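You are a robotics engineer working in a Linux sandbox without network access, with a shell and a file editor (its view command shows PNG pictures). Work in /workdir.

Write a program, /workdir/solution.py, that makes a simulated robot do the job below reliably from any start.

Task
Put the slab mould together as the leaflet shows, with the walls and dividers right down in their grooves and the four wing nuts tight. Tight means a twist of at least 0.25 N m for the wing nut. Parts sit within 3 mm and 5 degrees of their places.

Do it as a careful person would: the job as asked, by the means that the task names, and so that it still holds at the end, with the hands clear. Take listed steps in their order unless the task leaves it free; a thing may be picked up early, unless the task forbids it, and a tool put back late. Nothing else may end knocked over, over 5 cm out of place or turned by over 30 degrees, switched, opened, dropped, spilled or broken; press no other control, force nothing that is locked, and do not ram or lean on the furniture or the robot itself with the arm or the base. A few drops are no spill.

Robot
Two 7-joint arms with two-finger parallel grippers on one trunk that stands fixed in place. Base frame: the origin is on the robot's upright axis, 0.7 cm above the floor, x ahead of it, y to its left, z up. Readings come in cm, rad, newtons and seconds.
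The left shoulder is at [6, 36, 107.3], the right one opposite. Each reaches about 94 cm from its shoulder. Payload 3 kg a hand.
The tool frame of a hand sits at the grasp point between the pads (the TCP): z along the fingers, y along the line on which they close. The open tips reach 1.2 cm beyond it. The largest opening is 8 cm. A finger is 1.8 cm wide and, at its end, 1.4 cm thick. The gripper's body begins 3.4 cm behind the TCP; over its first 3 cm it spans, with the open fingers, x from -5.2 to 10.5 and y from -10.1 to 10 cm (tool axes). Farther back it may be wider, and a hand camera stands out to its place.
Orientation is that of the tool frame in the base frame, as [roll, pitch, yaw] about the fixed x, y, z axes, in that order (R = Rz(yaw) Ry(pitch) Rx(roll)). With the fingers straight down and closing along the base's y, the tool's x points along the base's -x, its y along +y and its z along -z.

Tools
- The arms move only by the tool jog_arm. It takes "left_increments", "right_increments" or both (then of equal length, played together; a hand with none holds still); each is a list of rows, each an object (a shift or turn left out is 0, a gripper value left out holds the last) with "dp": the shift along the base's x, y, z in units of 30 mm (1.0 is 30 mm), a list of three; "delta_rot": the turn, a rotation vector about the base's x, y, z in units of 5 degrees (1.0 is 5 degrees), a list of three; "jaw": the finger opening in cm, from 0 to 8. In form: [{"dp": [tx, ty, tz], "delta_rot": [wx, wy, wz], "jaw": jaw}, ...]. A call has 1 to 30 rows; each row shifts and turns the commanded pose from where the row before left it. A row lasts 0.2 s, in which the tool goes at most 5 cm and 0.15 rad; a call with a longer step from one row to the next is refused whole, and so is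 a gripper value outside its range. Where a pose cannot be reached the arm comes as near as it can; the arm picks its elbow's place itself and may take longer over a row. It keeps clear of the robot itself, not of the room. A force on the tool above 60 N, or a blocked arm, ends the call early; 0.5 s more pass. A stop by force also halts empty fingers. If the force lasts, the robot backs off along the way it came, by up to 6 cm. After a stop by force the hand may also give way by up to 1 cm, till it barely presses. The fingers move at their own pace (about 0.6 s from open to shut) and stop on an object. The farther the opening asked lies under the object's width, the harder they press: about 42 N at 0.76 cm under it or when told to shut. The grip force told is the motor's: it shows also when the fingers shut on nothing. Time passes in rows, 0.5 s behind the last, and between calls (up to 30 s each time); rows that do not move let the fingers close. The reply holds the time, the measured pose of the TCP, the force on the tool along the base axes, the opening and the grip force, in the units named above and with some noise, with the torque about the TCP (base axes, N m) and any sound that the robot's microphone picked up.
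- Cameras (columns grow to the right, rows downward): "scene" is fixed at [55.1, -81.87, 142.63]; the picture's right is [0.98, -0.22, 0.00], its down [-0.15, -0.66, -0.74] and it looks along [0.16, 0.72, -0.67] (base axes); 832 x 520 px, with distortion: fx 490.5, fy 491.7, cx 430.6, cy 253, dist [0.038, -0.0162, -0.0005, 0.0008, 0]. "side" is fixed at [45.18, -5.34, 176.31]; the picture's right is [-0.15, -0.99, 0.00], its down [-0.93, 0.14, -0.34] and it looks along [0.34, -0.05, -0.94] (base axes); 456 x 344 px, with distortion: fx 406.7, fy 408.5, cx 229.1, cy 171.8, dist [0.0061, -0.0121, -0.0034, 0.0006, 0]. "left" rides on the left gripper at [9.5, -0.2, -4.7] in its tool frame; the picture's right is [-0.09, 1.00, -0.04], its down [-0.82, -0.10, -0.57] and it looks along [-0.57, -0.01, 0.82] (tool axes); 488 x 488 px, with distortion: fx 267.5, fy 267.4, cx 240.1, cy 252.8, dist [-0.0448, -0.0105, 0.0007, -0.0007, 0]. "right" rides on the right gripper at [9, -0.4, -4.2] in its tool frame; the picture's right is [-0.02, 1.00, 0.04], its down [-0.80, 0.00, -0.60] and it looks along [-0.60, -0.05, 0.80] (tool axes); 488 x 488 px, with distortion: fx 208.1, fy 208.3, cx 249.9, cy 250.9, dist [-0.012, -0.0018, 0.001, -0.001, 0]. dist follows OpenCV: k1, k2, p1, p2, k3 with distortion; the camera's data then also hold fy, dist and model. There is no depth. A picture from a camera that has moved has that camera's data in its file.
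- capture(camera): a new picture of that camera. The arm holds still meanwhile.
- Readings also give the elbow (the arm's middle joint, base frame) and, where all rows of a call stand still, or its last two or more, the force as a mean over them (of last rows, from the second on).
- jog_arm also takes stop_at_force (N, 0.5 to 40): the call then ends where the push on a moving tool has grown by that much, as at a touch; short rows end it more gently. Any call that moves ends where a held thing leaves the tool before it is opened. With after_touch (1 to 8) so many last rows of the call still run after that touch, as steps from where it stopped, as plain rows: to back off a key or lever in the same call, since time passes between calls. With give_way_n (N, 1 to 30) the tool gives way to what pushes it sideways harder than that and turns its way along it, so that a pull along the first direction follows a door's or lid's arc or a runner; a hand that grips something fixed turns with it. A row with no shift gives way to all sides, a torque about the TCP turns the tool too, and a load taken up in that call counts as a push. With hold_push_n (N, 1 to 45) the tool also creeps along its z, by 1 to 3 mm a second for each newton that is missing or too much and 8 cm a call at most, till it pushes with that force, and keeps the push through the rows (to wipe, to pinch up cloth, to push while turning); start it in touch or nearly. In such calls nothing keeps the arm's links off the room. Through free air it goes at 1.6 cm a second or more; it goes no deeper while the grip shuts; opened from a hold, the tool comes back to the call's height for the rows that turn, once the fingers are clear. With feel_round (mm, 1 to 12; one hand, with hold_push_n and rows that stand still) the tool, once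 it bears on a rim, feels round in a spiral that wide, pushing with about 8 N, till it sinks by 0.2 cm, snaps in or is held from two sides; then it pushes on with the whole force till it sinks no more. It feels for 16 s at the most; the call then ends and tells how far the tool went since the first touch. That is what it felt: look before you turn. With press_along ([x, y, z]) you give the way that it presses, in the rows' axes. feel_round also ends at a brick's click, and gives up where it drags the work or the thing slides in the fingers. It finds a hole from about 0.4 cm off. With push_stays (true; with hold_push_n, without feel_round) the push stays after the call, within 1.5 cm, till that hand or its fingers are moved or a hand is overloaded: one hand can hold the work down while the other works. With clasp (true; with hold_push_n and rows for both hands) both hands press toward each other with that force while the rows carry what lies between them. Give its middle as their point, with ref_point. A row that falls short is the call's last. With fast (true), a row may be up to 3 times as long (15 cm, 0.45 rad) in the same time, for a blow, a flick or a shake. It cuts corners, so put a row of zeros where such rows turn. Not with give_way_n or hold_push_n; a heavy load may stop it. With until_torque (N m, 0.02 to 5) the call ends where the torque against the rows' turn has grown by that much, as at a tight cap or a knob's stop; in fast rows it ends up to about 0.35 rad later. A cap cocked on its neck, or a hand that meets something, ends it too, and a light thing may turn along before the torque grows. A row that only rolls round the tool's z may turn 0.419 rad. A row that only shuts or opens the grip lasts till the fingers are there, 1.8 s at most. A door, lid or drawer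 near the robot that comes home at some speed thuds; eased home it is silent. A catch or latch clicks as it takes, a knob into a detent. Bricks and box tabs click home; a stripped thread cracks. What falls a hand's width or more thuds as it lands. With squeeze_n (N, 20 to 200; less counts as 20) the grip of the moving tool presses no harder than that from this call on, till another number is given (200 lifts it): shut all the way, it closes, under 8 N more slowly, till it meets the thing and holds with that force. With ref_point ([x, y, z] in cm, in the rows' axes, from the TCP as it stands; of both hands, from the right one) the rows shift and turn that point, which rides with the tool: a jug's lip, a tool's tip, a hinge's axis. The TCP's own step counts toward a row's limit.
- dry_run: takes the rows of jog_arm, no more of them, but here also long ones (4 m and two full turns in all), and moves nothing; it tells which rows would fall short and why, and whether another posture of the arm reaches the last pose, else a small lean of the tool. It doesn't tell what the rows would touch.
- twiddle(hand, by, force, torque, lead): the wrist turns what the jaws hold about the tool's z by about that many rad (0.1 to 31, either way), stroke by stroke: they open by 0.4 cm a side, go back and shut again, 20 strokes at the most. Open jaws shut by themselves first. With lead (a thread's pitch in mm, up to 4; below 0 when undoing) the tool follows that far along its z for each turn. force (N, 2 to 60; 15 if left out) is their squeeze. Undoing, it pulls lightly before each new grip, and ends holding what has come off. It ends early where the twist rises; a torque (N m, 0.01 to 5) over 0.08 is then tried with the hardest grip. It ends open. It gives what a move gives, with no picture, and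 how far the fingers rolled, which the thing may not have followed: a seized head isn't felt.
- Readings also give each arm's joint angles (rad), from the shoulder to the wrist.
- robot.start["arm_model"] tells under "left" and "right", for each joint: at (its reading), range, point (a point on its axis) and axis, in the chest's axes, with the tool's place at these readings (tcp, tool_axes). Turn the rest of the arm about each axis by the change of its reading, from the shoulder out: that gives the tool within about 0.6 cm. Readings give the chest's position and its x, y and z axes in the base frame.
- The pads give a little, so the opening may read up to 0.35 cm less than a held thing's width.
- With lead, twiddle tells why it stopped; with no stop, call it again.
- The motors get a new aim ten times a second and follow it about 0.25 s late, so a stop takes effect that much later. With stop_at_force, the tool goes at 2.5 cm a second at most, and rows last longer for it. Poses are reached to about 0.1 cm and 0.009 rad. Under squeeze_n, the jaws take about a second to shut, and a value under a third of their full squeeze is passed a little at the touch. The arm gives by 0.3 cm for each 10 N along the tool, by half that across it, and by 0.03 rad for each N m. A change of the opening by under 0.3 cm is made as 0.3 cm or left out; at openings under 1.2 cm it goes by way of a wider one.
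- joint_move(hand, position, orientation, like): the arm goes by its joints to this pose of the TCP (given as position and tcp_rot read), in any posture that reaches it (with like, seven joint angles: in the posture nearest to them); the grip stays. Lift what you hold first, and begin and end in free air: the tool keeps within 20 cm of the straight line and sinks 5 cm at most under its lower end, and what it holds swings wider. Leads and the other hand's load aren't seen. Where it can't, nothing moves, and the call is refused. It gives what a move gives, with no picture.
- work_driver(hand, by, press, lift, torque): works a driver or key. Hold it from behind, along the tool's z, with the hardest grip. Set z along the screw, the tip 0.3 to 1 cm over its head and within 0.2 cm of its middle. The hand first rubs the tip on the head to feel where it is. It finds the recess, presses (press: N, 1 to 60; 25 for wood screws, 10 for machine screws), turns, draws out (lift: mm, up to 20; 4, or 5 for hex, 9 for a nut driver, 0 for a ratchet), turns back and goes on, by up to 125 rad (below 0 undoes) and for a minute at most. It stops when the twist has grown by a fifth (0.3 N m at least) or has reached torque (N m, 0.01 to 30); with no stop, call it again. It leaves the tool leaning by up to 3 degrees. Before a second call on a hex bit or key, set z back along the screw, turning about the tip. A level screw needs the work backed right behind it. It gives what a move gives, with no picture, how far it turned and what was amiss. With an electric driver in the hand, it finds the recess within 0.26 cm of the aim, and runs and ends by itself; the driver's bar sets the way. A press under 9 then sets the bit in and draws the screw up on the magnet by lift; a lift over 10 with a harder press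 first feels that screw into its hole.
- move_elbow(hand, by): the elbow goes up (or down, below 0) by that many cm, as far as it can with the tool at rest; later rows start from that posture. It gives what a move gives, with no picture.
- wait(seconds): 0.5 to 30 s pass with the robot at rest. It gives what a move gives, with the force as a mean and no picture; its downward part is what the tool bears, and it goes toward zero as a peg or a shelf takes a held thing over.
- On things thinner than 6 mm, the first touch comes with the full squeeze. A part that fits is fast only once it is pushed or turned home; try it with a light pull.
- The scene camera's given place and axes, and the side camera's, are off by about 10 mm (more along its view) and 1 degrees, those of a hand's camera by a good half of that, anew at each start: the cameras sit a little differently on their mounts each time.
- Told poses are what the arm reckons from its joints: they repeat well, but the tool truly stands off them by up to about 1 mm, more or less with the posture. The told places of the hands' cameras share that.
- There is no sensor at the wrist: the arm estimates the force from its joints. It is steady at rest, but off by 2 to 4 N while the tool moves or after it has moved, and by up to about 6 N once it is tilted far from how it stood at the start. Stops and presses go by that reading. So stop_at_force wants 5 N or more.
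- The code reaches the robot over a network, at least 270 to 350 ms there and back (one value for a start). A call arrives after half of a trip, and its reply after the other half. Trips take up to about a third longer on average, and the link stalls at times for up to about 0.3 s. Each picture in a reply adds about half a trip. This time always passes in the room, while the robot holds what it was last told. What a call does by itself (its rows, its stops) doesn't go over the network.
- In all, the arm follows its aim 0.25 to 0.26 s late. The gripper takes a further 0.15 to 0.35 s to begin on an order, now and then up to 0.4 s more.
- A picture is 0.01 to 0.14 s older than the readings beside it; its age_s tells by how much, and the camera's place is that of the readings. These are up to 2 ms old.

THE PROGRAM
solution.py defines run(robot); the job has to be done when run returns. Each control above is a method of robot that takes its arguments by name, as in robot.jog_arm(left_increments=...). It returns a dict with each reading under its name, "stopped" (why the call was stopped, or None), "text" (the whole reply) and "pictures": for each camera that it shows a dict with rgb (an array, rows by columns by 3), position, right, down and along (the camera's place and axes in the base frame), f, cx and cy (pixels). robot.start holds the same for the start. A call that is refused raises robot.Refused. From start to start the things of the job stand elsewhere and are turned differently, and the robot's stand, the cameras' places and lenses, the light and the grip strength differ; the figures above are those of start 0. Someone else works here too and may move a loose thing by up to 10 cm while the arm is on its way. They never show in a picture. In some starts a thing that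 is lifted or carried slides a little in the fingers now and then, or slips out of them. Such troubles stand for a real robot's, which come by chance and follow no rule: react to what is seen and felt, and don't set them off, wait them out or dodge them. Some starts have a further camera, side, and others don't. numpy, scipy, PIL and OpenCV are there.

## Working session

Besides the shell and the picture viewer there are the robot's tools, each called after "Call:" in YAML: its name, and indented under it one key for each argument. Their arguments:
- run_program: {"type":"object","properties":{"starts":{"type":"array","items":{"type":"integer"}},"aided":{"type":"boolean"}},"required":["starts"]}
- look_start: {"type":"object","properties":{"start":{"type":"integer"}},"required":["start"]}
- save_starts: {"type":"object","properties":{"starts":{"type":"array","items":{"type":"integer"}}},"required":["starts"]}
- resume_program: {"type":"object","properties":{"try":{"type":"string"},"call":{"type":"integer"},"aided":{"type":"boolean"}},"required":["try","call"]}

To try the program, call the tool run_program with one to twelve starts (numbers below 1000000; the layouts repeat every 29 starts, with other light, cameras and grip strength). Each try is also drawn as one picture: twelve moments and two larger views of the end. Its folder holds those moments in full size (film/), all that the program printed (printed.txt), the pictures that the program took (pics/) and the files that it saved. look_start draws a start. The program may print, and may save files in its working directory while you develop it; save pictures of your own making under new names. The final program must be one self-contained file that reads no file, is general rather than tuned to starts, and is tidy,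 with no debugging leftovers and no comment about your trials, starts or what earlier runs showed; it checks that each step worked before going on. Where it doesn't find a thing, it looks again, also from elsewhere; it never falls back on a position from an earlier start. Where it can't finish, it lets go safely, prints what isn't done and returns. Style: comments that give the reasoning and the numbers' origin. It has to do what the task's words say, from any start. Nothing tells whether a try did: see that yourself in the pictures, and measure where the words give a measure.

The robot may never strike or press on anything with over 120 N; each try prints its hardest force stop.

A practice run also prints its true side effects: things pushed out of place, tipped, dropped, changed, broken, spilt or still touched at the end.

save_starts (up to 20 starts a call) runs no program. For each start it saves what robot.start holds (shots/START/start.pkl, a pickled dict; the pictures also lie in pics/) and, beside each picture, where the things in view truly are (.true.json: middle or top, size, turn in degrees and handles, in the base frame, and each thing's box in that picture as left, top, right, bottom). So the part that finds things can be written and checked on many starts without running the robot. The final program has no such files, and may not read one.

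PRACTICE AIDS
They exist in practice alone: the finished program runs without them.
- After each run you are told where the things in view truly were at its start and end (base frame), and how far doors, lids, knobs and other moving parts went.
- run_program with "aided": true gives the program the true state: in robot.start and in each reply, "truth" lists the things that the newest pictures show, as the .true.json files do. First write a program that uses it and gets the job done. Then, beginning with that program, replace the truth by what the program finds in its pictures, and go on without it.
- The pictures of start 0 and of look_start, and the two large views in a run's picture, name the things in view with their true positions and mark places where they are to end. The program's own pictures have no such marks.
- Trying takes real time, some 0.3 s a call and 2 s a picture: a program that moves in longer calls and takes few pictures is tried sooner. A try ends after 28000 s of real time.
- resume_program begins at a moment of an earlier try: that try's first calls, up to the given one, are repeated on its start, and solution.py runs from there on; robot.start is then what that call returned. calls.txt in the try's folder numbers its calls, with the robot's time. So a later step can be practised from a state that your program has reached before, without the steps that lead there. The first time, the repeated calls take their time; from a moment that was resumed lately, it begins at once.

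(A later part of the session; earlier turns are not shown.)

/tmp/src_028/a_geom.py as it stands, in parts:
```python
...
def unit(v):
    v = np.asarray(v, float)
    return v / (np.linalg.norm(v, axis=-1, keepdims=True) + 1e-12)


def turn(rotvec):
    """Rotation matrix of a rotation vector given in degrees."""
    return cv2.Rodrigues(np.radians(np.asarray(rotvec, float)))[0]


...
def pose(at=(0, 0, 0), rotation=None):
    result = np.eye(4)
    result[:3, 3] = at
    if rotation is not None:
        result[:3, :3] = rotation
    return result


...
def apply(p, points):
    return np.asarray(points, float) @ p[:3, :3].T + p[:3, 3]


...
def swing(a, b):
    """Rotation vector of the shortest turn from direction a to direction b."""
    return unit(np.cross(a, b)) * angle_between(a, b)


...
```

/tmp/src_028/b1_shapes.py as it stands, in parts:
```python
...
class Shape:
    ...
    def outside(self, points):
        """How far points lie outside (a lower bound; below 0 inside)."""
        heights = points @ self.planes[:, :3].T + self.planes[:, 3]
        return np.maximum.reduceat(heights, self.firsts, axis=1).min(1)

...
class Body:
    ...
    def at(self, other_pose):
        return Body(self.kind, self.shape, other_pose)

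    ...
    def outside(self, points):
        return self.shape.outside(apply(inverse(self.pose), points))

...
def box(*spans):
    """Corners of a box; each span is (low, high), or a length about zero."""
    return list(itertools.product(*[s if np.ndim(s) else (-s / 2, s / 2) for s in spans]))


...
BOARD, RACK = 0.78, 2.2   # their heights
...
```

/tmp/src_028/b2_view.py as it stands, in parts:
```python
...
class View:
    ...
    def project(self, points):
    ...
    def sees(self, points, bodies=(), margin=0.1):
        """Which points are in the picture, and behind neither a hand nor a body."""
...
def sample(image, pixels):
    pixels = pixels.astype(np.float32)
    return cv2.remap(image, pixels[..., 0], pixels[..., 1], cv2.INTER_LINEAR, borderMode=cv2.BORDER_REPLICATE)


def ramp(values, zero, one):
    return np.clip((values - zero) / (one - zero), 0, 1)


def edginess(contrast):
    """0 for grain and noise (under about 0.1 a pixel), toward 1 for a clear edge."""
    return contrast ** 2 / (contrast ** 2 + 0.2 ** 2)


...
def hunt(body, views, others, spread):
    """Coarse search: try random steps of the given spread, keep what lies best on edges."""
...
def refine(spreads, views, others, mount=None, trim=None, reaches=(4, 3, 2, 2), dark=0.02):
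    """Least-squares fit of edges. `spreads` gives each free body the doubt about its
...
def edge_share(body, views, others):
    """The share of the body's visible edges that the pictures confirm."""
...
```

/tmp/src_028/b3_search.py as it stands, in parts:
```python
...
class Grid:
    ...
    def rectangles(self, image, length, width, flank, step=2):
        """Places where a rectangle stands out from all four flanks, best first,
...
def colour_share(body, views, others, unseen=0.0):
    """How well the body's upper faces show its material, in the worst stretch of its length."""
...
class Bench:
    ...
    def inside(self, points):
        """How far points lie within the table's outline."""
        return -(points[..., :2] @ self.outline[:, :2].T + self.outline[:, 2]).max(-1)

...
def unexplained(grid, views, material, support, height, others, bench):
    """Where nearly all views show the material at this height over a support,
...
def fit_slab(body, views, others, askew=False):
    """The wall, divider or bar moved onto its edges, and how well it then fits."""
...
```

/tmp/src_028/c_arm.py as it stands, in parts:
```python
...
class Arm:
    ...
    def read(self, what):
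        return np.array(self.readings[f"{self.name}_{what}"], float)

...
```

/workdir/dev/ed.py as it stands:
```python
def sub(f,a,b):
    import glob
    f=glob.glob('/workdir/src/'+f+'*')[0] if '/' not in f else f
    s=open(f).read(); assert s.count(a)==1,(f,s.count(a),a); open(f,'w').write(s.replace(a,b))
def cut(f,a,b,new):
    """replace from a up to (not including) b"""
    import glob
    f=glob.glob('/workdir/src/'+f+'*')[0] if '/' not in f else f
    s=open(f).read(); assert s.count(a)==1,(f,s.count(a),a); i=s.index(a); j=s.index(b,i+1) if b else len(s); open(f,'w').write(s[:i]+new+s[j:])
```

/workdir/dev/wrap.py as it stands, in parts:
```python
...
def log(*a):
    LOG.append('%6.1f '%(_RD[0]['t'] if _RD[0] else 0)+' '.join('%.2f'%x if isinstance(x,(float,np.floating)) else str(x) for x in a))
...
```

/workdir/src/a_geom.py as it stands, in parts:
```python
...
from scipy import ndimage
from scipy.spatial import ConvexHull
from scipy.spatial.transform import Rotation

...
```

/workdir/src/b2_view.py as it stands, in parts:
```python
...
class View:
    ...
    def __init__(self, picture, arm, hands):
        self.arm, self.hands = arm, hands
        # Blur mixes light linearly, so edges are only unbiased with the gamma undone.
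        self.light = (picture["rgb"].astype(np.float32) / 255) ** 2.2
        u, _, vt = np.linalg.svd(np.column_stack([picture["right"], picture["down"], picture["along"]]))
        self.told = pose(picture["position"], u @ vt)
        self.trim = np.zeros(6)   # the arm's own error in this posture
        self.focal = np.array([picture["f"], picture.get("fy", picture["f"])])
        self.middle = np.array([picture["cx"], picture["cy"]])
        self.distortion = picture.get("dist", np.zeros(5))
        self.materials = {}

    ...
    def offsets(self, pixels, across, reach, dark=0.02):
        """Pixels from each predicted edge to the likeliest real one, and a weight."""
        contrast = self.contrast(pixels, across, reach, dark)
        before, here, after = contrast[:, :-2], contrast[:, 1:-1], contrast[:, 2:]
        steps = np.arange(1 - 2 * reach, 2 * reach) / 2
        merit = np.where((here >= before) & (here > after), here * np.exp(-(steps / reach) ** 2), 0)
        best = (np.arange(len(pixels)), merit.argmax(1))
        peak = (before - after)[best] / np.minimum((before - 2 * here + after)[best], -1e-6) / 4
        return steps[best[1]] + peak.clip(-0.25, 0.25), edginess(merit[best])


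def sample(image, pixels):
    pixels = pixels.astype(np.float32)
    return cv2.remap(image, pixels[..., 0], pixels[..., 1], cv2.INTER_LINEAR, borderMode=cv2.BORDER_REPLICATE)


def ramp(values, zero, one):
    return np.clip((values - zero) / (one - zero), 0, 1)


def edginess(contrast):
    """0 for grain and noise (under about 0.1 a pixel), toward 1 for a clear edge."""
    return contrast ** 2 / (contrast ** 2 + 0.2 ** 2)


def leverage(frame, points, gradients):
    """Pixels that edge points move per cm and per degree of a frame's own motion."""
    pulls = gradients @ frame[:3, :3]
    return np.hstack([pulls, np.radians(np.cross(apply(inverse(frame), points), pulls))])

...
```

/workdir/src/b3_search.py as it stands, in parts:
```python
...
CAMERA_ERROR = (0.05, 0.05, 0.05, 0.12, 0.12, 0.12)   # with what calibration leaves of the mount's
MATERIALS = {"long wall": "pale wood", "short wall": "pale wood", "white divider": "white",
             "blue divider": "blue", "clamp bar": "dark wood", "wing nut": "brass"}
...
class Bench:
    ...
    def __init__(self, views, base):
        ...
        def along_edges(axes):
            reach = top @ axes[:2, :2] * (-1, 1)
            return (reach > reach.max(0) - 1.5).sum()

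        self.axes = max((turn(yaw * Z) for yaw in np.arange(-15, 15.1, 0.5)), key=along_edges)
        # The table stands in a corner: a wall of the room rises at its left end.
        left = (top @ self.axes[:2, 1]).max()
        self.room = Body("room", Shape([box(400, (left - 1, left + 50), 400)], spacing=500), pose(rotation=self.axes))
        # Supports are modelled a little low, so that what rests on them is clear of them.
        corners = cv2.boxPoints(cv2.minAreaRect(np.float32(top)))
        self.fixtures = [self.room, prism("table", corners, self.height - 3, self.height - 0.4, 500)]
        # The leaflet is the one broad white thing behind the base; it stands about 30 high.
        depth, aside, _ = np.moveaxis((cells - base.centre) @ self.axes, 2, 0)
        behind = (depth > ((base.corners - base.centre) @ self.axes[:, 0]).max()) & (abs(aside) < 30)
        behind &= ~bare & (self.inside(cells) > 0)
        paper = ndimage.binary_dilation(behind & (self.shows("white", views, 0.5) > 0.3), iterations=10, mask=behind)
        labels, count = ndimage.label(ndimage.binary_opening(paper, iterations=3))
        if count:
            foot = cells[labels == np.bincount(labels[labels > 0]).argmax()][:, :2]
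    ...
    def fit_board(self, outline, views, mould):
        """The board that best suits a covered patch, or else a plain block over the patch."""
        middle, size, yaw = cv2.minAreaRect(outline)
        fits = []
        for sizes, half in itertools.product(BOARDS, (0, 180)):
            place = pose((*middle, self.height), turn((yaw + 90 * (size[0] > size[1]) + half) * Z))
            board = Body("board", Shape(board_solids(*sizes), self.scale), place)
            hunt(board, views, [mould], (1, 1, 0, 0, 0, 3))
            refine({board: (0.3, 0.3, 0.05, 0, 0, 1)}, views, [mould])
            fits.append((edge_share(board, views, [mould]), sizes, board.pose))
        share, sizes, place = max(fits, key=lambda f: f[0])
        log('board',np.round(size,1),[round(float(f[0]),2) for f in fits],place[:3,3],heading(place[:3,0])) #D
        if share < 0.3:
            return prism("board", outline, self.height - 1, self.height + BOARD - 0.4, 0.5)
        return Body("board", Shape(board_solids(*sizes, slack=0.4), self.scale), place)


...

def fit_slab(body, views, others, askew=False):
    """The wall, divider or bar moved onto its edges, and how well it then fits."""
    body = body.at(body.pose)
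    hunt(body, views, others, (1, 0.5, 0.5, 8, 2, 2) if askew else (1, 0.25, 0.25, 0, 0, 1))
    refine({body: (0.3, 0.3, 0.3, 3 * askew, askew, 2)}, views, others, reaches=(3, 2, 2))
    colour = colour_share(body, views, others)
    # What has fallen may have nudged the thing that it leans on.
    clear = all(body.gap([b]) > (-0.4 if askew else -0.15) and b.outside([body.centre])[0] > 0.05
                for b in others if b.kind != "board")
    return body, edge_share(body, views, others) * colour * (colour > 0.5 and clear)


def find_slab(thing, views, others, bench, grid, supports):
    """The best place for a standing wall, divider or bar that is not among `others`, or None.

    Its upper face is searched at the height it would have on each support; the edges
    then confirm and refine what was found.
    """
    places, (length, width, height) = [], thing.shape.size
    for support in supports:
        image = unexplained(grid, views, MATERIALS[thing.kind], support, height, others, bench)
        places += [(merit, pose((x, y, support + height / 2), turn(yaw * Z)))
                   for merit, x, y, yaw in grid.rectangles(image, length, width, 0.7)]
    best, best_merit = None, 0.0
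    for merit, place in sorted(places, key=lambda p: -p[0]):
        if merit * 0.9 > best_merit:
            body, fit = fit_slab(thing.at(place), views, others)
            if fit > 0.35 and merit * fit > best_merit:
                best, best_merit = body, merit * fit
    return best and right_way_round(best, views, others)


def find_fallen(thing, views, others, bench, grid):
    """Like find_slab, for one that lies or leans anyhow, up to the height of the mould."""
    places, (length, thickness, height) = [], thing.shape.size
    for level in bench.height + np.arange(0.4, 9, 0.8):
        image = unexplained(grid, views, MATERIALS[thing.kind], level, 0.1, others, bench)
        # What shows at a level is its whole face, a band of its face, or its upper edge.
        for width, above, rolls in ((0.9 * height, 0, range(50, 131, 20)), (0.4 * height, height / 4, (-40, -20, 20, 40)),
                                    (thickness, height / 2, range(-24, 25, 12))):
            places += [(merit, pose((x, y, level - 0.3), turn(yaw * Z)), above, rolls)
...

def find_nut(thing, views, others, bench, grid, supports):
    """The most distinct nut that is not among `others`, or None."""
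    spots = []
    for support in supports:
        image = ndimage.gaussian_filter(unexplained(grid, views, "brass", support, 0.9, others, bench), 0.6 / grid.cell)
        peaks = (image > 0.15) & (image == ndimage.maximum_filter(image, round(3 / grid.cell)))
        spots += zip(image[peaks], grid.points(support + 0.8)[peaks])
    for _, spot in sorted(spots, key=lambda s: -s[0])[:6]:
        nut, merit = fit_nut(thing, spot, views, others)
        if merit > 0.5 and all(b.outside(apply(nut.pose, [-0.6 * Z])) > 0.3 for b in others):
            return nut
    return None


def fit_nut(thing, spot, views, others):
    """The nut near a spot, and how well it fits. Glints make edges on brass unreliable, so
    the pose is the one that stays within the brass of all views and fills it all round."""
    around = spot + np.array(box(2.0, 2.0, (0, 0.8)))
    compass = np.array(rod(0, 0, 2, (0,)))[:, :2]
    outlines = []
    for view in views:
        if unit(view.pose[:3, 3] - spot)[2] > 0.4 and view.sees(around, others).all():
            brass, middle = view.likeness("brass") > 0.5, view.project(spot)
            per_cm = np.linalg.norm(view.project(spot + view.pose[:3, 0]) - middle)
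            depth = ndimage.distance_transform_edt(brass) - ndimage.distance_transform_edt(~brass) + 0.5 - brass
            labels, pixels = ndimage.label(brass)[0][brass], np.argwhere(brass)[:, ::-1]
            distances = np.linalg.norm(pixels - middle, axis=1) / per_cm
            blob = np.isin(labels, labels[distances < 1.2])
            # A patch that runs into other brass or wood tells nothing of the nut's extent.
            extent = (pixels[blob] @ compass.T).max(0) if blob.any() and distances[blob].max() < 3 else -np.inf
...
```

```bash
cd /workdir && sed -n 331,600p src/f_job.py; cat dev/tlost.py dev/lost.py dev/two.sh
```

```text
        the walls' tops, is level and in both hands' reach. A divider would not stand there."""
        height, yaws = (WALL_TOP, (90, 270)) if part.kind == "clamp bar" else (0, (0, 180, 20, 200, -20, 160))
        goals = [self.mould.pose @ pose((x, 0, height * part.shape.scale + part.shape.size[2] / 2), turn(yaw * Z))
                 for x in (0, -1.5, 1.5) for yaw in yaws if "divider" not in part.kind]
        return [(20 + 0.1 * rank, goal) for rank, goal in enumerate(goals)
                if part.at(shifted(goal, 0.6 * Z)).gap(self.things(but=[part])) > 0.5]

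    def loose_parts(self, kind):
        if kind in self.missing():
            self.search_table()
        parts = [b for b in self.loose if b.kind == kind]
        if not parts:
            raise Trouble(f"no {kind} is to be seen")
        return parts

    # ---- Wing nuts

    def wound_up(self, arm, at):
        """The hand over a point, rolled so that a half turn ends as far past mid-roll."""
        return hand_pose(at, heading(at - arm.shoulder) + arm.roll_range.mean() + 90)

    def circle(self, arm, at, opening=None):
        """Locate the mould from three sides while hovering at a point, and end wound up.
        Seen in the very posture of the job, the arm's own errors cancel."""
        self.travel(arm, self.wound_up(arm, at) @ HALF_TURN, opening)
        views = [arm.look()]
        for _ in range(2):
            arm.spin(-90)
            views.append(arm.look())
        self.locate_mould(views)
        return views

    def start_nut(self, arm, slot):
        """Set the held nut on its stud and turn it till the thread holds it."""
        def over_stud(rise):
            """The tool's pose with the nut's foot this far above the stud's tip."""
            centre = (self.mould.pose @ slot)[:3, 3] + (self.travel_in("wing nut") + rise) * Z
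            tool = self.wound_up(arm, centre)
            return shifted(tool, centre - apply(tool, arm.load.centre))

        views = self.circle(arm, over_stud(2.5)[:3, 3])
        self.check_load(arm)
        # The bar, which fills these pictures, has play; the stud itself has the last word.
        tip = apply(self.mould.pose, (*slot[:2, 3], self.shapes["base"].high[2]))
        stud = Body("stud", STUD_TIP, pose(tip))
        hunt(stud, views, [], (0.1, 0.1, 0.03, 0, 0, 0))
        refine({stud: (0.2, 0.2, 0.05, 0, 0, 0)}, views, [], trim=ARM_ERROR, reaches=(3, 2, 2))
        log('  stud',stud.centre-tip,edge_share(stud, views, [])) #D
        if edge_share(stud, views, []) > 0.45:
            self.mould.pose = shifted(self.mould.pose, (stud.centre - tip).clip(-0.25, 0.25) * (1, 1, 0))
        for feel in (0, 0, 3, 5):
            arm.settle(over_stud(0.5))
            arm.lower(1.2, 0.15, 5.0)
            log('  on stud',arm.pose[2,3]-over_stud(0)[2,3],arm.read('ft_force')) #D
            if feel:
                arm.send([{}] * 2, hold_push_n=8, feel_round=feel)
                arm.aim = arm.pose
                log('  felt',arm.pose[:3,3]-over_stud(0)[:3,3],arm.readings['text'][-400:]) #D
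            arm.spin(180, hold_push_n=6)
            arm.aim = pressed = arm.pose
            log('  turned',arm.pose[2,3]-over_stud(0)[2,3],arm.read('ft_force'),arm.read('wrist_torque'),arm.opening) #D
            # A nut whose thread has taken holds against a light pull.
            arm.slide(shifted(pressed, 0.6 * Z), 0.1, stop_at_force=12)
            log('  pulled',arm.pose[2,3]-pressed[2,3],arm.read('ft_force'),arm.opening) #D
            self.check_load(arm)
            if arm.pose[2, 3] - pressed[2, 3] < 0.4:
                return
            arm.lift(0.5)
            arm.spin(-180)
        raise Trouble("the nut does not take the thread")

    def nut_hold(self, arm, nut):
        """The pose that holds a nut on its stud by the hub, as near wound up as the wings
        allow, and the turn that is left from there. The fingertips stay 0.45 above the
        bar, so that the same height serves from the first turn to the last."""
        on_stud = self.mould.pose @ nut.pose
        tool = self.wound_up(arm, on_stud[:3, 3] + (nut.shape.low[2] + 1.2 + 0.45) * Z)
        further = wrapped(2 * (heading(on_stud[:3, 0]) - heading(tool[:3, 0])), about=-60) / 2
        return pose(tool[:3, 3], turn(further * Z) @ tool[:3, :3]), 180 + further

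    def let_go_of_nut(self, arm, nut):
        nut.pose = pose(nut.centre, turn(heading((inverse(self.mould.pose) @ arm.pose)[:3, 0]) * Z))
        arm.grip(WINGS_CLEAR)

    def screw(self, arm, nut, speeds, ease=0):
        """From open fingers round the nut, turn it by half turns, one for each of the speeds,
        till it is tight; then undo it by `ease`. Returns the turn and whether it got tight."""
        turned, tight = 0.0, False
        for speed in speeds:
            hold, angle = self.nut_hold(arm, nut)
            arm.spin(arm.posture(arm.aim)[2] - arm.posture(hold)[2])
            arm.settle(hold, 0.15)
            arm.grip(0.0)
            _w=arm.opening #D
            if not 0.9 < arm.opening < 1.8:
                if 0.4 < arm.opening < 0.9:   # a bare stud: the nut has fallen off
                    self.take_from_mould(nut)
                    self.unchecked.remove(nut)
                arm.grip(WINGS_CLEAR)
                raise Trouble("the fingers missed the nut's hub")
            tight = bool(arm.spin(angle, speed, until_torque=TIGHT))
            turned += arm.posture(hold)[2] - arm.posture(arm.pose)[2]
            log('  stroke',round(turned),'of',round(angle),arm.pose[:3,3]-hold[:3,3],_w,arm.opening,arm.read('ft_force'),arm.read('wrist_torque')) #D
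            if tight and ease:
                arm.spin(-min(ease, arm.roll_range[1] - 10 - arm.posture(arm.aim)[2]), SLOW)
            self.let_go_of_nut(arm, nut)
            if tight:
                break
        arm.lift(4)
        return turned, tight

    def advance_nut(self):
        """Take one nut a step further: stand it up, pass it across, or screw it on."""
        def by_hub(grasp):
            return grasp[2, 2] < -0.999 and abs(grasp[0, 0]) > 0.95

        def on_studs(slots):
            return [(0, self.mould.pose @ slot @ pose(1.2 * Z, turn(yaw * Z))) for slot in slots for yaw in (0, 90, 180, 270)]

        def plan_for(nut):
            if nut.pose[2, 2] < 0.9:
                return None
            # Where no arm reaches both the nut and a stud, it changes hands on a clamp bar.
            bars = [self.mould.pose @ b.pose @ pose((x, 0, (b.shape.size[2] + nut.shape.size[2]) / 2), turn(yaw * Z))
                    for b in self.placed if b.kind == "clamp bar" and nut.centre[2] < self.mould.centre[2] + WALL_TOP
                    for x in (-4, 0, 4) for yaw in (0, 180)]
            bars = [(20 + sum(strain(arm, hand_pose(goal[:3, 3] + 4 * X)) for arm in self.arms)
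                     + 0.3 * max(0, 10 - self.bench.inside(goal[:3, 3])), goal) for goal in bars]
            return self.plan(nut, self.arms, on_studs(self.slots("wing nut")) + bars, by_hub)

        nuts = self.loose_parts("wing nut")
        plan = min(filter(None, map(plan_for, nuts)), key=lambda p: p.cost, default=None)
        if plan is None:
            self.move_aside(nuts, useful=plan_for)
            return
        self.inspect(plan.arm, plan.part)
        plan = plan_for(plan.part) if plan.part in self.loose else None
        if plan is None:
            return
        arm = plan.arm
        slot = min(self.slots("wing nut"), key=lambda s: apart(self.mould.pose @ s, plan.goal)[0])
        self.pick(plan)
        if apart(self.mould.pose @ slot, plan.goal)[0] > 3:
            self.set_down(arm, plan.goal)
            return
        self.park(arm.other)
        self.start_nut(arm, slot)
        arm.load, nut = None, self.add_to_mould("wing nut", slot)
        self.let_go_of_nut(arm, nut)
        self.unchecked.append(nut)
        # A bar juts over the walls, so a nut that is run right down levers the bar's other end
        # up. The first nut stays a little high; the second is run down and eased off again.
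        if any(abs(free[0, 3] - slot[0, 3]) < 1 for free in self.slots("wing nut")):
            self.screw(arm, nut, [FAST] * FREE_STROKES)
        else:
            self.screw(arm, nut, [FAST] * FREE_STROKES + [SLOW] * 8, ease=110)

    def tighten(self):
        """Tighten the nut whose turn it is. If it still turned far, parts may have
        settled under it, so all the nuts are tried once more."""
        nut = self.unchecked[0]
        arm = min(self.arms, key=lambda a: strain(a, self.nut_hold(a, nut)[0]) + 0.01 * apart(a.pose, self.mould.pose)[0])
        self.park(arm.other)
        self.circle(arm, self.nut_hold(arm, nut)[0][:3, 3] + 4 * Z, WINGS_CLEAR)
        hold = self.nut_hold(arm, nut)[0]
        arm.spin(arm.posture(arm.aim)[2] - arm.posture(hold)[2])
        arm.settle(shifted(hold, 4 * Z))
        if arm.lower(4) > 0.3:
            raise Trouble("the fingers met something above a nut")
        turned, tight = self.screw(arm, nut, [SLOW / 2] + [SLOW] * 11)
        log('NUT',nut.centre[:2].round(),arm.name,round(turned),tight) #D
        if not tight:
            raise Trouble("a nut turns without getting tight")
        self.unchecked.remove(nut)
        if turned > 45:   # the pads alone slip by up to 25 degrees before they meet the wings
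            self.unchecked += [b for b in self.placed if b.kind == "wing nut" and b not in self.unchecked]

    # ---- The whole job

    def recover(self):
        """After trouble: put down what is still held and rise clear."""
        for arm in self.arms:
            arm.aim = arm.pose
            if arm.load and arm.opening < max(0.12, arm.load_width - 0.5):
                arm.load = None
            if arm.load:
                self.park(arm.other)
                self.set_down(arm, arm.load_origin)

    def persist(self, step, done, tries):
        """Repeat a step till it is done, recovering from trouble on the way."""
        for _ in range(tries):
            if done():
                return
            try:
                checkpoint(self,getattr(step,'__name__',getattr(step,'args',''))) #D
                self.recover()
                step()
            except self.setbacks as trouble:
                print("Trying again:", trouble)
                log('TROUBLE',trouble if isinstance(trouble,Trouble) else _tb.format_exc()); self.troubles=getattr(self,'troubles',0)+1 #D
                if self.troubles>MAX_TROUBLES: raise KeyError('too many troubles') #D
        if not done():
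            raise Trouble("gave up after repeated tries")

    def nut_step(self):
        return self.advance_nut() if self.slots("wing nut") else self.tighten()

    def assemble(self):
        self.persist(self.survey, lambda: self.surveyed, 3)
        self.persist(self.pull_base, lambda: self.base_in_reach, 10)
        for kind, _, _ in STEPS[:-1]:
            self.persist(functools.partial(self.slab_step, kind), lambda: not self.slots(kind), 14)
        self.persist(self.nut_step, lambda: not self.slots("wing nut") and not self.unchecked, 60)

    def stand_back(self):
        """Leave nothing in the hands, take them clear, and tell what is not done."""
        with contextlib.suppress(*self.setbacks):
            self.recover()
        for arm in self.arms:
            with contextlib.suppress(*self.setbacks):
                if arm.load:   # it has no way back to its place: lay it on what is below
                    arm.lower(arm.aim[2, 3] - self.bench.height)
                    self.release(arm)
                self.park(arm)
        for kind, count in KIT.items():
            left_out = count - sum(b.kind == kind for b in self.placed)
            if left_out:
                print(f"Not done: {kind}, {left_out} of {count} not in place")
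        if self.unchecked:
            print(f"Not done: wing nut, {len(self.unchecked)} not known to be tight")


def run(robot):
    job = Job(robot)
    try:
        job.assemble()
        print("The mould is together and its four nuts are tight.")
    except Trouble as trouble:
        print("Stopping:", trouble)
    job.stand_back()
exec(open('/workdir/dev/lost.py').read().split("if __name__")[0])
if os.path.exists('/workdir/dev/nf.py'): exec(open('/workdir/dev/nf.py').read())
C=cases(); idx=eval(sys.argv[2]) if len(sys.argv)>2 else range(len(C)); DBG=len(sys.argv)>3
for i in list(idx)[int(sys.argv[1])::2]:
    c=C[i]; J,views=load_case(c); kind=c[2]; _l=log; log=lambda *a:0
    J.locate_mould(views); J.loose=[b for b in J.loose if colour_share(b,views,J.things(),unseen=1.)>.4]
    t=time.time(); th=Body(kind,J.shapes[kind],None)
    b,f=find_fallen(th,views,J.things(),J.bench); t=time.time()-t
    s=find_slab(th,views,J.things(),J.bench,Grid((72, 0), (32, 72), 0.25), J.bench.height + np.array([0, BOARD]))
    print(i,c[0][4:],kind,J.missing(),'NEW %.2f'%f,b and (b.centre.round(1),b.pose[2,:3].round(2)),'OLD',s and ('%.2f'%fit_slab(s,views,J.things())[1],s.centre.round(1)),'%.0fs'%t,flush=True)
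    if b:
        v=max(views,key=lambda v:len(v.edges(b,J.things())[0])/np.linalg.norm(v.pose[:3,3]-b.centre))
        im=overlay(v,[b],J.things(),k=1,crop=(b.centre,125)); cv2.putText(im,'%d %.2f'%(i,f),(3,15),0,.5,(255,255,0),2); cv2.imwrite('/tmp/lost%02d.png'%i,im[...,::-1])
    if DBG:
        ims=[]
        for v in views:
            im=v.pic['rgb'].copy()
            for (a,e),w in zip(v.ends,v.st):
                if w>0: cv2.line(im,np.int32(a+.5),np.int32(e+.5),(0,int(255*w),int(255-255*w)))
            ims.append(np.ascontiguousarray(im[::-1,::-1]))
        sheet([ims[k] for k in eval(sys.argv[3])],'/workdir/dev/v.png',3)
"""cases(): every recorded search for a lost slab, as (run, call, kind)"""
import sys,re; _a=sys.argv; sys.argv=['x']
exec(open('/workdir/dev/cp.py').read()); sys.argv=_a
def cases(pat='02[4-8]*'):
    out=[]
    for f in sorted(glob.glob(f'/workdir/runs/{pat}/log.txt')):
        L=open(f).read().split('\n'); cp=None; seen=0; last=None
        for i,l in enumerate(L):
            m=re.search(r'CHECKPOINT (\d+) \(\'([a-z ]+)',l)
            if m: cp=(int(m[1]),m[2],float(l.split()[0]))
            if 'CHECKPOINT' in l and not m: cp=None
            if ' pick ' in l or ' shove ' in l and '[]' not in l: seen=0
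            if ' board ' in l and cp and not seen:
                seen=1; out.append((f.split('/')[-2],*cp,float(l.split()[0])))
    return out
def load_case(c,upto=0):
    run,call,kind,t0,t1=c; J=at_checkpoint(run,call); V,arms=load_views('/workdir/runs/'+run,t0,t1+.05+upto)
    for a in J.arms:
        arms[a.name].mount,arms[a.name].white=a.mount,a.white
        if a.load and a.opening<max(.12,a.load_width-.5): a.load=None
    return J,[v for v in V if v]
if __name__=='__main__' and len(sys.argv)>1 and sys.argv[1]=='list':
    for i,c in enumerate(cases()): print(i,c)
#!/bin/bash
f=$1; shift; (OMP_NUM_THREADS=1 python3 $f 0 "$@" > /tmp/o1 2>&1 &  OMP_NUM_THREADS=1 python3 $f 1 "$@" > /tmp/o2 2>&1; wait); cat /tmp/o1 /tmp/o2 | sed 's/array//g; s/np.float64//g'
```

```bash
cd /workdir && cat src/c_arm.py; cat dev/cp.py; cat dev/x8.py; cat dev/smoke.py
```

```text
# --------------------------------------------------------------------------
# Arms
# --------------------------------------------------------------------------

STRIDE = 2.4        # cm a row: slow enough that an unforeseen knock stays under 120 N
LINK_RADIUS = 7.0
ELBOW_RADIUS = 11.0   # the joint's housing stands this far out from its told place


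class Arm:
    """One arm: what it can reach, and moves between absolute poses.

    jog_arm takes steps from the last commanded pose, so that pose (`aim`) is
    tracked here and tied to the measured one again whenever a call ends early.
    """

    def __init__(self, robot, name, readings):
        self.robot, self.name, self.readings = robot, name, readings
        self.side = 1 if name == "left" else -1
        self.model = model = {key: np.array(value, float) for key, value in robot.start["arm_model"][name].items()}
        self.chest, joints = np.array(robot.start["chest position"], float), model["point"]
        self.shoulder = self.chest + joints[0]
        self.upper = np.linalg.norm(joints[3] - joints[0])
        self.fore = np.linalg.norm(joints[4] - joints[3])
        self.offset = 8.8    # wrist centre to the roll axis (arm_model)
        self.length = 20.7   # from there along the roll axis to the TCP
        self.roll_range = np.sort(self.side * np.degrees(model["range"][6]))
        self.aim = self.pose
        self.camera = View(robot.start["pictures"][name], self, [])
        self.camera.told = inverse(self.pose) @ self.camera.told
        self.mount = np.zeros(6)       # true camera pose relative to the told one
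        self.white = np.full(3, 0.6)   # how the camera shows white
        self.load = None               # the held body, posed in the tool frame
        self.other = None

    def read(self, what):
        return np.array(self.readings[f"{self.name}_{what}"], float)

    @property
    def pose(self):
        return pose(self.read("position"), Rotation.from_euler("xyz", self.read("tcp_rot")).as_matrix())

    @property
    def opening(self):
        return float(self.read("gripper_width"))

    def chain(self, joints):
        """The tool's pose, and each joint's place and axis, at these joint angles (rad)."""
        frame, places, axes = pose(self.chest), [], []
        for point, axis, angle in zip(self.model["point"], unit(self.model["axis"]), joints - self.model["at"]):
            places.append(apply(frame, point))
            axes.append(frame[:3, :3] @ axis)
            spin = turn(np.degrees(angle) * axis)
            frame = frame @ pose(point - spin @ point, spin)
        return frame @ pose(self.model["tcp"], self.model["tool_axes"].T), np.array(places), np.array(axes)

    def track(self, joints, tool, twist=None):
        """The joint angles for a nearby pose, found as jog_arm does: by the least joint
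        motion. `twist` fixes the third joint, the one that swings the elbow sideways."""
        joints, free = joints.copy(), np.ones(7)
        if twist is not None:
            joints[2], free[2] = twist, 0
        for _ in range(2 if twist is None else 4):
            here, places, axes = self.chain(joints)
            rates = np.c_[np.cross(axes, here[:3, 3] - places) / 100, axes].T * free   # m and rad
            error = np.r_[(tool - here)[:3, 3] / 100, np.radians(rotvec_of(tool[:3, :3] @ here[:3, :3].T))]
            joints += rates.T @ np.linalg.solve(rates @ rates.T + 1e-4 * np.eye(6), error)
        return joints

    def twisted(self, way):
        """Postures with the tool where it is and the elbow ever farther to one side.
        In steps of 0.3 rad the tool strays by under 0.7 while the joints go over."""
        postures = [self.read("joint angles")]
        tool = self.chain(postures[0])[0]
        while way * postures[-1][2] < 0.5:
            postures.append(self.track(postures[-1], tool, postures[-1][2] + 0.3 * way))
            if abs(postures[-1] - postures[-2]).max() > 0.6 or np.any(np.prod(self.model["range"].T - postures[-1], axis=0) > -0.3):
                return postures[1:-1]
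        return postures[1:]

    def untwisted(self):
        """The posture that has the tool where it is and the elbow on top, as at the start."""
        joints = self.model["at"]
        for tool in self.route(self.chain(joints)[0], self.pose):
            joints = self.track(joints, tool, 0)
        return joints

    def adopt(self, postures):
        place = {"position": self.read("position").tolist(), "orientation": self.read("tcp_rot").tolist()}
        for joints in postures:
            _q=self.read('joint angles') #D
            self.readings.update(self.robot.joint_move(hand=self.name, like=joints.tolist(), **place))
            if abs(self.read('joint angles')-joints).max()>.25 or self.readings['stopped']: log('  ADOPT',_q,joints,self.read('joint angles'),self.readings['stopped']) #D
            self.aim = self.pose

    def posture(self, tool):
        """Spare reach, wrist bend, roll, wrist centre and forearm for a pose, elbow up."""
        axis = tool[:3, 2]
        flange = tool[:3, 3] - self.length * axis
        forearm = unit(flange - self.shoulder)
        for _ in range(4):
            outward = unit(forearm - (forearm @ axis) * axis)
            wrist = flange - self.offset * outward
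            span = np.linalg.norm(wrist - self.shoulder)
            along = (wrist - self.shoulder) / span
            cosine = min(1.0, (span ** 2 + self.fore ** 2 - self.upper ** 2) / (2 * span * self.fore))
            forearm = cosine * along - np.sqrt(1 - cosine ** 2) * unit(Z - along[2] * along)
        bend = np.degrees(np.arctan2(forearm @ outward, forearm @ axis))
        roll = np.degrees(np.arctan2(np.cross(outward, tool[:3, 0]) @ axis, -outward @ tool[:3, 0]))
        return self.upper + self.fore - span, bend, wrapped(roll, self.roll_range.mean()), wrist, forearm

    def reaches(self, tool, spare, least_bend=15):
        """Clear of the stretched or folded elbow, the roll stops, and of a wrist that is
        straight or, beyond that, bent upward."""
        left_over, bend, roll, _, forearm = self.posture(tool)
        upward = unit(np.cross(forearm, tool[:3, 2])) @ unit(np.cross(forearm, Z))
        return (spare < left_over < 42 and least_bend < bend < 150 and upward < 0.2
                and self.roll_range[0] + 8 < roll < self.roll_range[1] - 8)

    def bodies(self, tool, opening=None):
        """The hand and what it holds, at this pose."""
        held = [self.load.at(tool @ self.load.pose)] if self.load else []
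        return gripper(tool, self.opening if opening is None else opening) + held

    def balls(self, tool):
        """Centres of balls of LINK_RADIUS that cover the wrist and the forearm."""
        wrist, forearm = self.posture(tool)[3:]
        return np.vstack([apply(tool, np.outer((-17, -24), Z)), wrist - np.outer(range(0, 40, 8), forearm)])

    def room(self, tool, other_tool):
        """Distance to the other arm, counted up to 6."""
        mine, its = self.balls(tool), self.other.balls(other_tool)
        least = np.linalg.norm(mine[:, None] - its, axis=2).min() - 2 * LINK_RADIUS
        if np.linalg.norm(tool[:3, 3] - other_tool[:3, 3]) < 36:
            hand, other_hand = self.bodies(tool), self.other.bodies(other_tool)
            least = min(least, *(b.gap(other_hand, 6.0) for b in hand),
                        *(b.outside(its).min() - LINK_RADIUS for b in hand),
                        *(b.outside(mine).min() - LINK_RADIUS for b in other_hand))
        return min(least, 6.0)

    def route(self, start, goal):
        """Poses along a straight line, rolling the way that avoids the roll stop."""
        ends = []
        for tool in (start, goal):
            tilt = swing(-Z, tool[:3, 2])
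            yaw = heading(-(turn(-tilt) @ tool[:3, 0]))
            roll, wrist = self.posture(tool)[2:4]
            ends.append(np.r_[tool[:3, 3], tilt, wrapped(yaw, roll + heading(wrist - self.shoulder))])
        change = ends[1] - ends[0]
        count = int(max(np.linalg.norm(change[:3]) / STRIDE, (np.linalg.norm(change[3:6]) + abs(change[6])) / 8.0)) + 1
        states = [ends[0] + change * k / count for k in range(1, count + 1)]
        return [pose(s[:3], turn(s[3:6]) @ hand_pose(s[:3], s[6])[:3, :3]) for s in states]

    def line(self, goal, step):
        """Poses from the aim straight to a nearby goal, `step` cm a row."""
        distance, angle = apart(self.aim, goal)
        count = int(max(distance / step, angle / 6.0)) + 1
        return [between(self.aim, goal, k / count) for k in range(1, count + 1)]

    def rows(self, path):
        # The robot rounds each step to 0.01 cm; rounding the poses instead keeps that from adding up.
        return [{"dp": ((b[:3, 3].round(2) - a[:3, 3].round(2)) / 3.0).tolist(),
                 "delta_rot": (rotvec_of(b[:3, :3] @ a[:3, :3].T) / 5.0).tolist()}
                for a, b in zip([self.aim] + path, path)]

    def send(self, rows, **options):
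        reply = self.robot.jog_arm(**{self.name + "_increments": rows}, **options)
        self.readings.update(reply)
        return reply["stopped"]

    def stopped_on(self, path):
        """After a stop the command lies on the path, as far along as the tool got."""
        here = self.pose
        steps = [between(a, b, share) for a, b in zip([self.aim] + path, path) for share in np.linspace(0, 1, 11)]
        nearest = min(steps, key=lambda p: np.dot(apart(p, here), (1.0, 0.2)))
        distance, angle = apart(nearest, here)
        self.aim = nearest if distance < 0.25 and angle < 2.0 else here

    def follow(self, path, jaw=None, **options):
        """Play a list of poses; returns why the move stopped early, or None."""
        for first in range(0, len(path), 30):
            piece = path[first:first + 30]
            rows = self.rows(piece)
            if jaw is not None:
                rows[0]["jaw"] = float(jaw)
            stopped = self.send(rows, **options)
            if stopped:
                self.stopped_on(piece)
                return stopped
            self.aim = piece[-1]
        return None

    def slide(self, goal, step=1.5, **options):
        return self.follow(self.line(goal, step), **options)

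    def settle(self, goal, within=0.07):
        """Go to a nearby pose in free air as exactly as the arm can."""
        for _ in range(2):
            self.aim = self.pose
            if np.any(np.greater(apart(self.aim, goal), (within, 5 * within))) and self.slide(goal, 0.7):
                raise Trouble(f"the {self.name} hand was stopped")
        self.aim = self.pose

    def lower(self, depth, step=0.4, force=6.0):
        """Go straight down till something is touched; returns how much of the way is left."""
        goal = shifted(self.aim, -depth * Z)
        self.slide(goal, step, stop_at_force=force)
        return self.pose[2, 3] - goal[2, 3]

    def wiggle(self, start, frame, width, drop, **options):
        """Sink from a pose while sweeping across a frame's y axis, more slowly along its x
        axis and a little about the upright. The fits have about 0.1 of play, which is no
        more than the arm's own error; this way an edge finds its groove and stays in it."""
        phases = np.linspace(0, 2 * np.pi, 29)
        path = [pose(start[:3, 3] + frame[:3, :3] @ (0.8 * width * np.sin(t), width * np.sin(3.5 * t), -drop * t / phases[-1]),
                     turn(2.5 * width * np.sin(2 * t) * Z) @ start[:3, :3]) for t in phases]
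        return self.follow([start] + path, **options)

    def spin(self, angle, step=23.0, **options):
        """Turn about the upright; clockwise, which tightens, for an angle above 0.
        A row that only rolls may turn 24 degrees."""
        count = int(abs(angle) / step) + 1
        return self.follow([pose(self.aim[:3, 3], turn(-angle * k / count * Z) @ self.aim[:3, :3])
                            for k in range(1, count + 1)], **options)

    def lift(self, height):
        return self.slide(shifted(self.aim, height * Z), 1.0)

    def force(self):
        """The force on the tool at rest."""
        self.send([{}] * 2)
        return self.read("ft_force")

    def grip(self, opening, **options):
        self.send([{"jaw": float(opening)}], **options)

    def look(self):
        hands = gripper(self.pose, self.opening)[:2] + gripper(self.other.pose, self.other.opening)
        if self.load and self.load.kind == "wing nut":
            hands.append(self.bodies(self.pose)[-1])
        return View(self.robot.capture(camera=self.name)["pictures"][self.name], self, hands)

    def imagine(self, tool, other_tool):
        """The view, without its picture, that the camera would have at this pose."""
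        view = copy.copy(self.camera)
        view.told, view.hands = tool @ self.camera.told, gripper(tool, 8)[:2] + gripper(other_tool, 2)
        return view

    def watching(self, target, yaw, dip, distance):
        """The pose that looks at a target along `yaw`, `dip` below level. The part of
        the picture that the fingers leave free lies about 24 degrees off the tool's axis."""
        tool = hand_pose((0, 0, 0), yaw, 90 - dip - 24)
        return shifted(tool, target - distance * (turn(yaw * Z) @ turn(dip * Y))[:, 0] - apply(tool, self.camera.told[:3, 3]))


"""J=at_checkpoint(run,call): the program's state offline"""
exec(open('/workdir/dev/off.py').read())
import zlib,pickle as _pickle
w=open('/workdir/dev/wrap.py').read(); exec(w[w.index('def enc'):w.index('def checkpoint')]); exec(w[w.index('def restore'):])
checkpoint=lambda *a:0
def at_checkpoint(run,call=None):
    N=pickle.load(open('/workdir/runs/'+run+'/shots.pkl','rb'))[1]
    r=FRobot(int(run.split('start')[1])); r.start={}; r.Refused=KeyError
    return restore(r,N['cp'][call if call is not None else max(N['cp'])])
def draw(J,extra=(),k=7,c=None):
    im=np.full((560,760,3),255,'uint8'); c=J.mould.centre[:2] if c is None else c
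    px=lambda P:np.int32((c-np.asarray(P)[...,:2])[...,::-1]*k+(380,280))
    for b in J.things()+list(extra):
        for so in b.shape.solids: cv2.polylines(im,[cv2.convexHull(px(apply(b.pose,so)))],1,(255,0,0) if b in extra else (0,0,0))
    return im
# practice only: let go of some slabs on the way
MAX_TROUBLES=14
_carry=Handler.carry; _DR={}
def _c(J,arm,goal):
    kind=arm.load.kind
    if 'rnd' not in _DR: _DR['rnd']=np.random.default_rng(int(J.bench.height*1000))
    rnd=_DR['rnd']
    if kind!='wing nut' and kind not in _DR and not lies_flat(arm.bodies(arm.pose)[-1]) and rnd.random()<.35:
        path=J.way(arm,arm.pose,goal@inverse(arm.load.pose),None,True)
        if path:
            _DR[kind]=1; arm.aim=arm.pose; d=rnd.uniform(.5,9)
            k=next((i for i,p in enumerate(path) if np.linalg.norm((p-path[0])[:2,3])>d),len(path)-1)
            rows=arm.rows(path[:30]); rows[max(2,k-1)]['jaw']=arm.opening+1.2
            log('INJECT',kind,k,round(d,1)); arm.send(rows); arm.aim=arm.pose; arm.grip(0); J.check_load(arm)
    _carry(J,arm,goal)
Handler.carry=_c
import sys,pickle,os; sys.path.insert(0,'/workdir'); os.chdir('/tmp'); import solution as S
class R:
    start=pickle.load(open('/workdir/shots/1/start.pkl','rb'))
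    class Refused(Exception): pass
    def jog_arm(s,**k): raise SystemExit('smoke ok')
S.run(R()); print('SMOKE FAILED',S.LOG)
```

```bash
cd /workdir && cat dev/main.py && sed -n '/def enc/,$p' dev/wrap.py && cat > /tmp/e1.py <<'EOF'
exec(open('/workdir/dev/ed.py').read())
sub('a_','from scipy.spatial import ConvexHull\n','from scipy.spatial import ConvexHull, KDTree\n')
sub('b2','''        return steps[best[1]] + peak.clip(-0.25, 0.25), edginess(merit[best])
''','''        return steps[best[1]] + peak.clip(-0.25, 0.25), edginess(merit[best])

    def strokes(self, material, others):
        """The picture's most distinct straight edges that border on the material and belong
        to no known body: the rays to their two ends, and their strengths from 0 to 1."""
        detector, bright = cv2.createLineSegmentDetector(), np.uint8(255 * self.light ** (1 / 2.2))
        found = [detector.detect(bright[..., channel].copy())[0] for channel in (0, 2)]
        if any(lines is None for lines in found):
            return np.zeros((0, 2, 3)), np.zeros(0)
        ends = np.concatenate(found).reshape(-1, 2, 2)
        line, way = np.linspace(ends[:, 0], ends[:, 1], 9), ends[:, 1] - ends[:, 0]
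        colours, likeness = ([sample(image, line + side * unit(way)[:, ::-1] * (1, -1)).mean(0) for side in (-1.5, 1.5)]
                             for image in (np.log(self.light + 0.02), self.likeness(material)))
        points = np.concatenate([body.points for body in others])
        known = KDTree(self.project(points[self.sees(points, others, -0.05)]))
        strengths = ramp(np.linalg.norm(colours[1] - colours[0], axis=1), 0.3, 0.8)   # less is wood grain
        strengths *= (np.maximum(*likeness) > 0.2) & (np.median(known.query(line)[0], axis=0) > 2.5)
        best = np.argsort(-strengths * np.linalg.norm(way, axis=1))[:60]
        flat = cv2.undistortPoints((ends[best].reshape(-1, 1, 2) - self.middle) / self.focal, np.eye(3), self.distortion)
        return unit(np.c_[flat[:, 0], np.ones(len(flat))] @ self.pose[:3, :3].T).reshape(-1, 2, 3), strengths[best]
''')
sub('b2','''self.distortion = picture.get("dist", np.zeros(5))''','''self.distortion = np.array(picture.get("dist", np.zeros(5)), float)''')
cut('b3','def fit_slab','def find_nut','''def fit_slab(body, views, others, askew=False):
    """The wall, divider or bar moved onto its edges, and how well it then fits."""
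    body = body.at(body.pose)
    hunt(body, views, others, (1, 0.5, 0.5, 8, 2, 2) if askew else (1, 0.25, 0.25, 0, 0, 1))
    refine({body: (0.3, 0.3, 0.3, 3 * askew, askew, 2)}, views, others, reaches=(3, 2, 2))
    colour = colour_share(body, views, others)
    # What has fallen may have nudged the thing that it leans on.
    clear = all(b.outside(body.points).min() > (-0.4 if askew else -0.15) and b.outside([body.centre])[0] > 0.05
                for b in others if b.kind != "board")
    return Fit(body, edge_share(body, views, others) * colour * (colour > 0.5 and clear))


def find_standing(thing, views, others, bench, grid, supports):
    """The best fit for a standing wall, divider or bar that is not among `others`.

    Its upper face is searched at the height it would have on each support; the edges
    then confirm and refine what was found.
    """
    places, (length, width, height) = [], thing.shape.size
    for support in supports:
        image = unexplained(grid, views, MATERIALS[thing.kind], support, height, others, bench)
        places += [(merit, pose((x, y, support + height / 2), turn(yaw * Z)))
                   for merit, x, y, yaw in grid.rectangles(image, length, width, 0.7)]
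    best, best_merit = Fit(None, 0.0), 0.0
    for merit, place in sorted(places, key=lambda p: -p[0]):
        if merit * 0.9 > best_merit:
            fit = fit_slab(thing.at(place), views, others)
            if fit.share > CREDIBLE and merit * fit.share > best_merit:
                best, best_merit = fit, merit * fit.share
    return best


class Strokes:
    """The straight edges in several pictures. Each spans a plane through its camera."""

    def __init__(self, views, material, others):
        rays, strengths = zip(*(view.strokes(material, others) for view in views))
        owners = np.repeat(np.eye(len(views)), list(map(len, rays)), axis=0)
        self.eyes = owners @ [view.pose[:3, 3] for view in views]
        self.weights = np.float32(owners * np.concatenate(strengths)[:, None])
        self.rays = np.concatenate(rays)
        first, last = self.rays.swapaxes(0, 1)
        self.normals, self.aheads, self.asides = unit(np.cross(first, last)), unit(first + last), unit(last - first)
        self.halves = np.linalg.norm(last - first, axis=1) / np.linalg.norm(first + last, axis=1)

    def cover(self, lines, within):
        """How well each line in space, given by its ends, coincides with each stroke."""
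        off, ahead, aside = (np.float32(lines @ axes.T - (self.eyes * axes).sum(1))
                             for axes in (self.normals, self.aheads, self.asides))
        places = aside / ahead.clip(1)
        overlap = np.ptp(places.clip(-self.halves, self.halves), axis=1)
        return overlap ** 2 / (np.ptp(places, axis=1) + 1e-6) / (2 * self.halves) * ramp(abs(off).max(1), 2 * within, within)

    def votes(self, lines, within):
        """How many views confirm each line."""
        return np.concatenate([(self.cover(some, within) @ self.weights).clip(0, 1).sum(1)
                               for some in np.array_split(lines, len(lines) // 500 + 1)])

    def lines(self, wanted):
        """Lines in space where the planes of two strokes cross and further views agree,
        the most distinct first."""
        reach = (self.eyes * self.normals).sum(1) - self.eyes @ self.normals.T
        depths = reach[:, None] / (self.rays @ self.normals.T + 1e-9)
        i, j = np.nonzero(((depths > 8) & (depths < 50)).all(1) & (abs(self.normals @ self.normals.T) < 0.97))
        lines = self.eyes[i, None] + depths[i, :, j, None] * self.rays[i]
        keep = wanted(lines)
        lines, i, j = lines[keep], i[keep], j[keep]
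        merits = (self.votes(lines, 0.1) - 1.8) * np.linalg.norm(lines[:, 1] - lines[:, 0], axis=1)
        while merits.max(initial=0) > 0:
            best = merits.argmax()
            yield lines[best]
            spent = self.cover(lines[best, None], 0.1)[0] > 0.3
            merits[spent[i] | spent[j]] = merits[best] = 0


def fallen_poses(thing, views, others, bench):
    """Likely poses for a slab that lies or leans anyhow: one of its long edges is laid on
    a line that nothing known explains, and it is rolled till the others lie on strokes too."""
    strokes, (length, thickness, height) = Strokes(views, MATERIALS[thing.kind], others), thing.shape.size
    corners = np.array(box(length, thickness, height))
    edges = np.array([(a, b) for a, b in itertools.combinations(corners, 2)
                      if (a != b).sum() == 1 and np.linalg.norm(a - b) > 0.9 * height])
    weights = np.linalg.norm(edges[:, 1] - edges[:, 0], axis=1) ** 0.5

    def room(points):
        gaps = [b.outside(points.reshape(-1, 3)) - SLACK * (b.kind in ("table", "board")) for b in others]
        return np.min(gaps, axis=0).reshape(points.shape[:-1])

    def unknown(lines):
        sizes, heights = np.linalg.norm(lines[:, 1] - lines[:, 0], axis=1), lines[..., 2] - bench.height
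        keep = (sizes > length / 4) & (sizes < length + 1) & (abs(heights - 7) < 7).all(1) & (bench.inside(lines).max(1) > 1.5)
        gaps = room(np.linspace(*lines[keep].swapaxes(0, 1), 4))
        keep[keep] = (gaps.mean(0) > 0.22) & (gaps.min(0) > -0.3)
        return keep

    places, chosen = [], []
    for start, end in itertools.islice(strokes.lines(unknown), 8):
        frame, play = pose((start + end) / 2, turn(swing(X, end - start))), (length - np.linalg.norm(end - start)) / 2
        tries = [frame @ pose(shift * X, turn(roll * X)) @ pose(corner * (0, 1, 1)) for roll in range(0, 360, 6)
                 for shift in np.linspace(-play, play, 2 * int(play / 1.5 + 0.7) + 1) for corner in corners[:2]]
        gaps = room(np.array([apply(place, corners * (0.8, 0, 0.8)) for place in tries])).min(1)
        tries = list(itertools.compress(tries, gaps > -0.3))
        lines = np.reshape([apply(place, edges) for place in tries], (-1, 2, 3))
        places += zip(strokes.votes(lines, 0.15).reshape(-1, len(edges)) @ weights, tries)
    for _, place in sorted(places, key=lambda p: -p[0]):
        if len(chosen) < 12 and all(np.linalg.norm((place - other)[:3, 3]) > 0.8 for other in chosen):
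            chosen.append(place)
    return chosen


''')
sub('b3','''MATERIALS = {''','''CREDIBLE = 0.35   # the share of a slab's edges that chance alone hardly ever confirms
SLACK = 0.4       # supports are modelled this much low, so that what rests on them is clear of them
Fit = collections.namedtuple("Fit", "body share")
MATERIALS = {''')
sub('b3','''        # Supports are modelled a little low, so that what rests on them is clear of them.
''','')
sub('b3','self.height - 3, self.height - 0.4, 500','self.height - 3, self.height - SLACK, 500')
sub('b3','self.height + BOARD - 0.4, 0.5','self.height + BOARD - SLACK, 0.5')
sub('b3','slack=0.4','slack=SLACK')
sub('b3','''    outlines = []
    for view in views:
        if unit(view.pose[:3, 3] - spot)[2] > 0.4 and view.sees(around, others).all():''','''    outlines, screens = [], [b for b in others if b.kind != "board"]
    for view in views:
        if unit(view.pose[:3, 3] - spot)[2] > 0.4 and view.sees(around, screens).all():''')
EOF
python3 /tmp/e1.py; mv dev/nf.py dev/nf_old.py
```

```text
MAX_TROUBLES=8
def run(robot):
    robot=Counting(robot)
    try:
        J=restore(robot,BLOB) if 'BLOB' in globals() else Job(robot)
        if 'BLOB' in globals(): CALLS[0]=CALL0
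        if 'experiment' in globals(): experiment(J)
        else:
            try: J.assemble(); log('DONE')
            except (Trouble,KeyError): log(_tb.format_exc())
            J.stand_back()
    except Exception: log(_tb.format_exc())
    dump(J)
def enc(o):
    if isinstance(o,(Shape,Body,Bench,Grid)): return ('@',type(o).__name__,enc(o.__dict__))
    if isinstance(o,dict): return {k:enc(v) for k,v in o.items()}
    if isinstance(o,list): return [enc(v) for v in o]
    return o
def dec(o):
    if isinstance(o,tuple) and len(o)==3 and isinstance(o[0],str) and o[0]=='@':
        c={'Shape':Shape,'Body':Body,'Bench':Bench,'Grid':Grid}[o[1]]; x=c.__new__(c); x.__dict__=dec(o[2]); return x
    if isinstance(o,dict): return {k:dec(v) for k,v in o.items()}
    if isinstance(o,list): return [dec(v) for v in o]
    return o
def checkpoint(J,tag):
    import zlib
    st=enc({k:v for k,v in J.__dict__.items() if k not in ('robot','arms','duties','troubles','slots','setbacks')})
    st['_arms']=[enc({k:v for k,v in a.__dict__.items() if k in ('mount','white','load','load_width','load_origin')}) for a in J.arms]
    st['_readings']={k:v for k,v in J.arms[0].readings.items() if k not in ('pictures','text')}
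    st['_cams']=[{k:v for k,v in a.camera.__dict__.items() if k in ('told','focal','middle','distortion')} for a in J.arms]
    NOTES.setdefault('cp',{})[CALLS[0]]=zlib.compress(_pickle.dumps(st)); log('CHECKPOINT',CALLS[0],tag,'cpu %.0f'%_time.process_time())
def restore(robot,blob):
    import zlib
    st=dec(_pickle.loads(zlib.decompress(blob)))
    start=dict(st.pop('_readings')); start.update({k:v for k,v in robot.start.items() if k.startswith(('left_','right_')) or k=='t'})
    start['pictures']={n:dict(rgb=np.zeros((488,488,3),'uint8'),right=X,down=Y,along=Z,position=X,f=1,cx=1,cy=1) for n in ('left','right')}
    robot.start=start; J=Job(robot)
    for a,d,c in zip(J.arms,st.pop('_arms'),st.pop('_cams')): a.__dict__.update(d); a.camera.__dict__.update(c)
    J.__dict__.update(st); J.room=J.bench.room; return J
```

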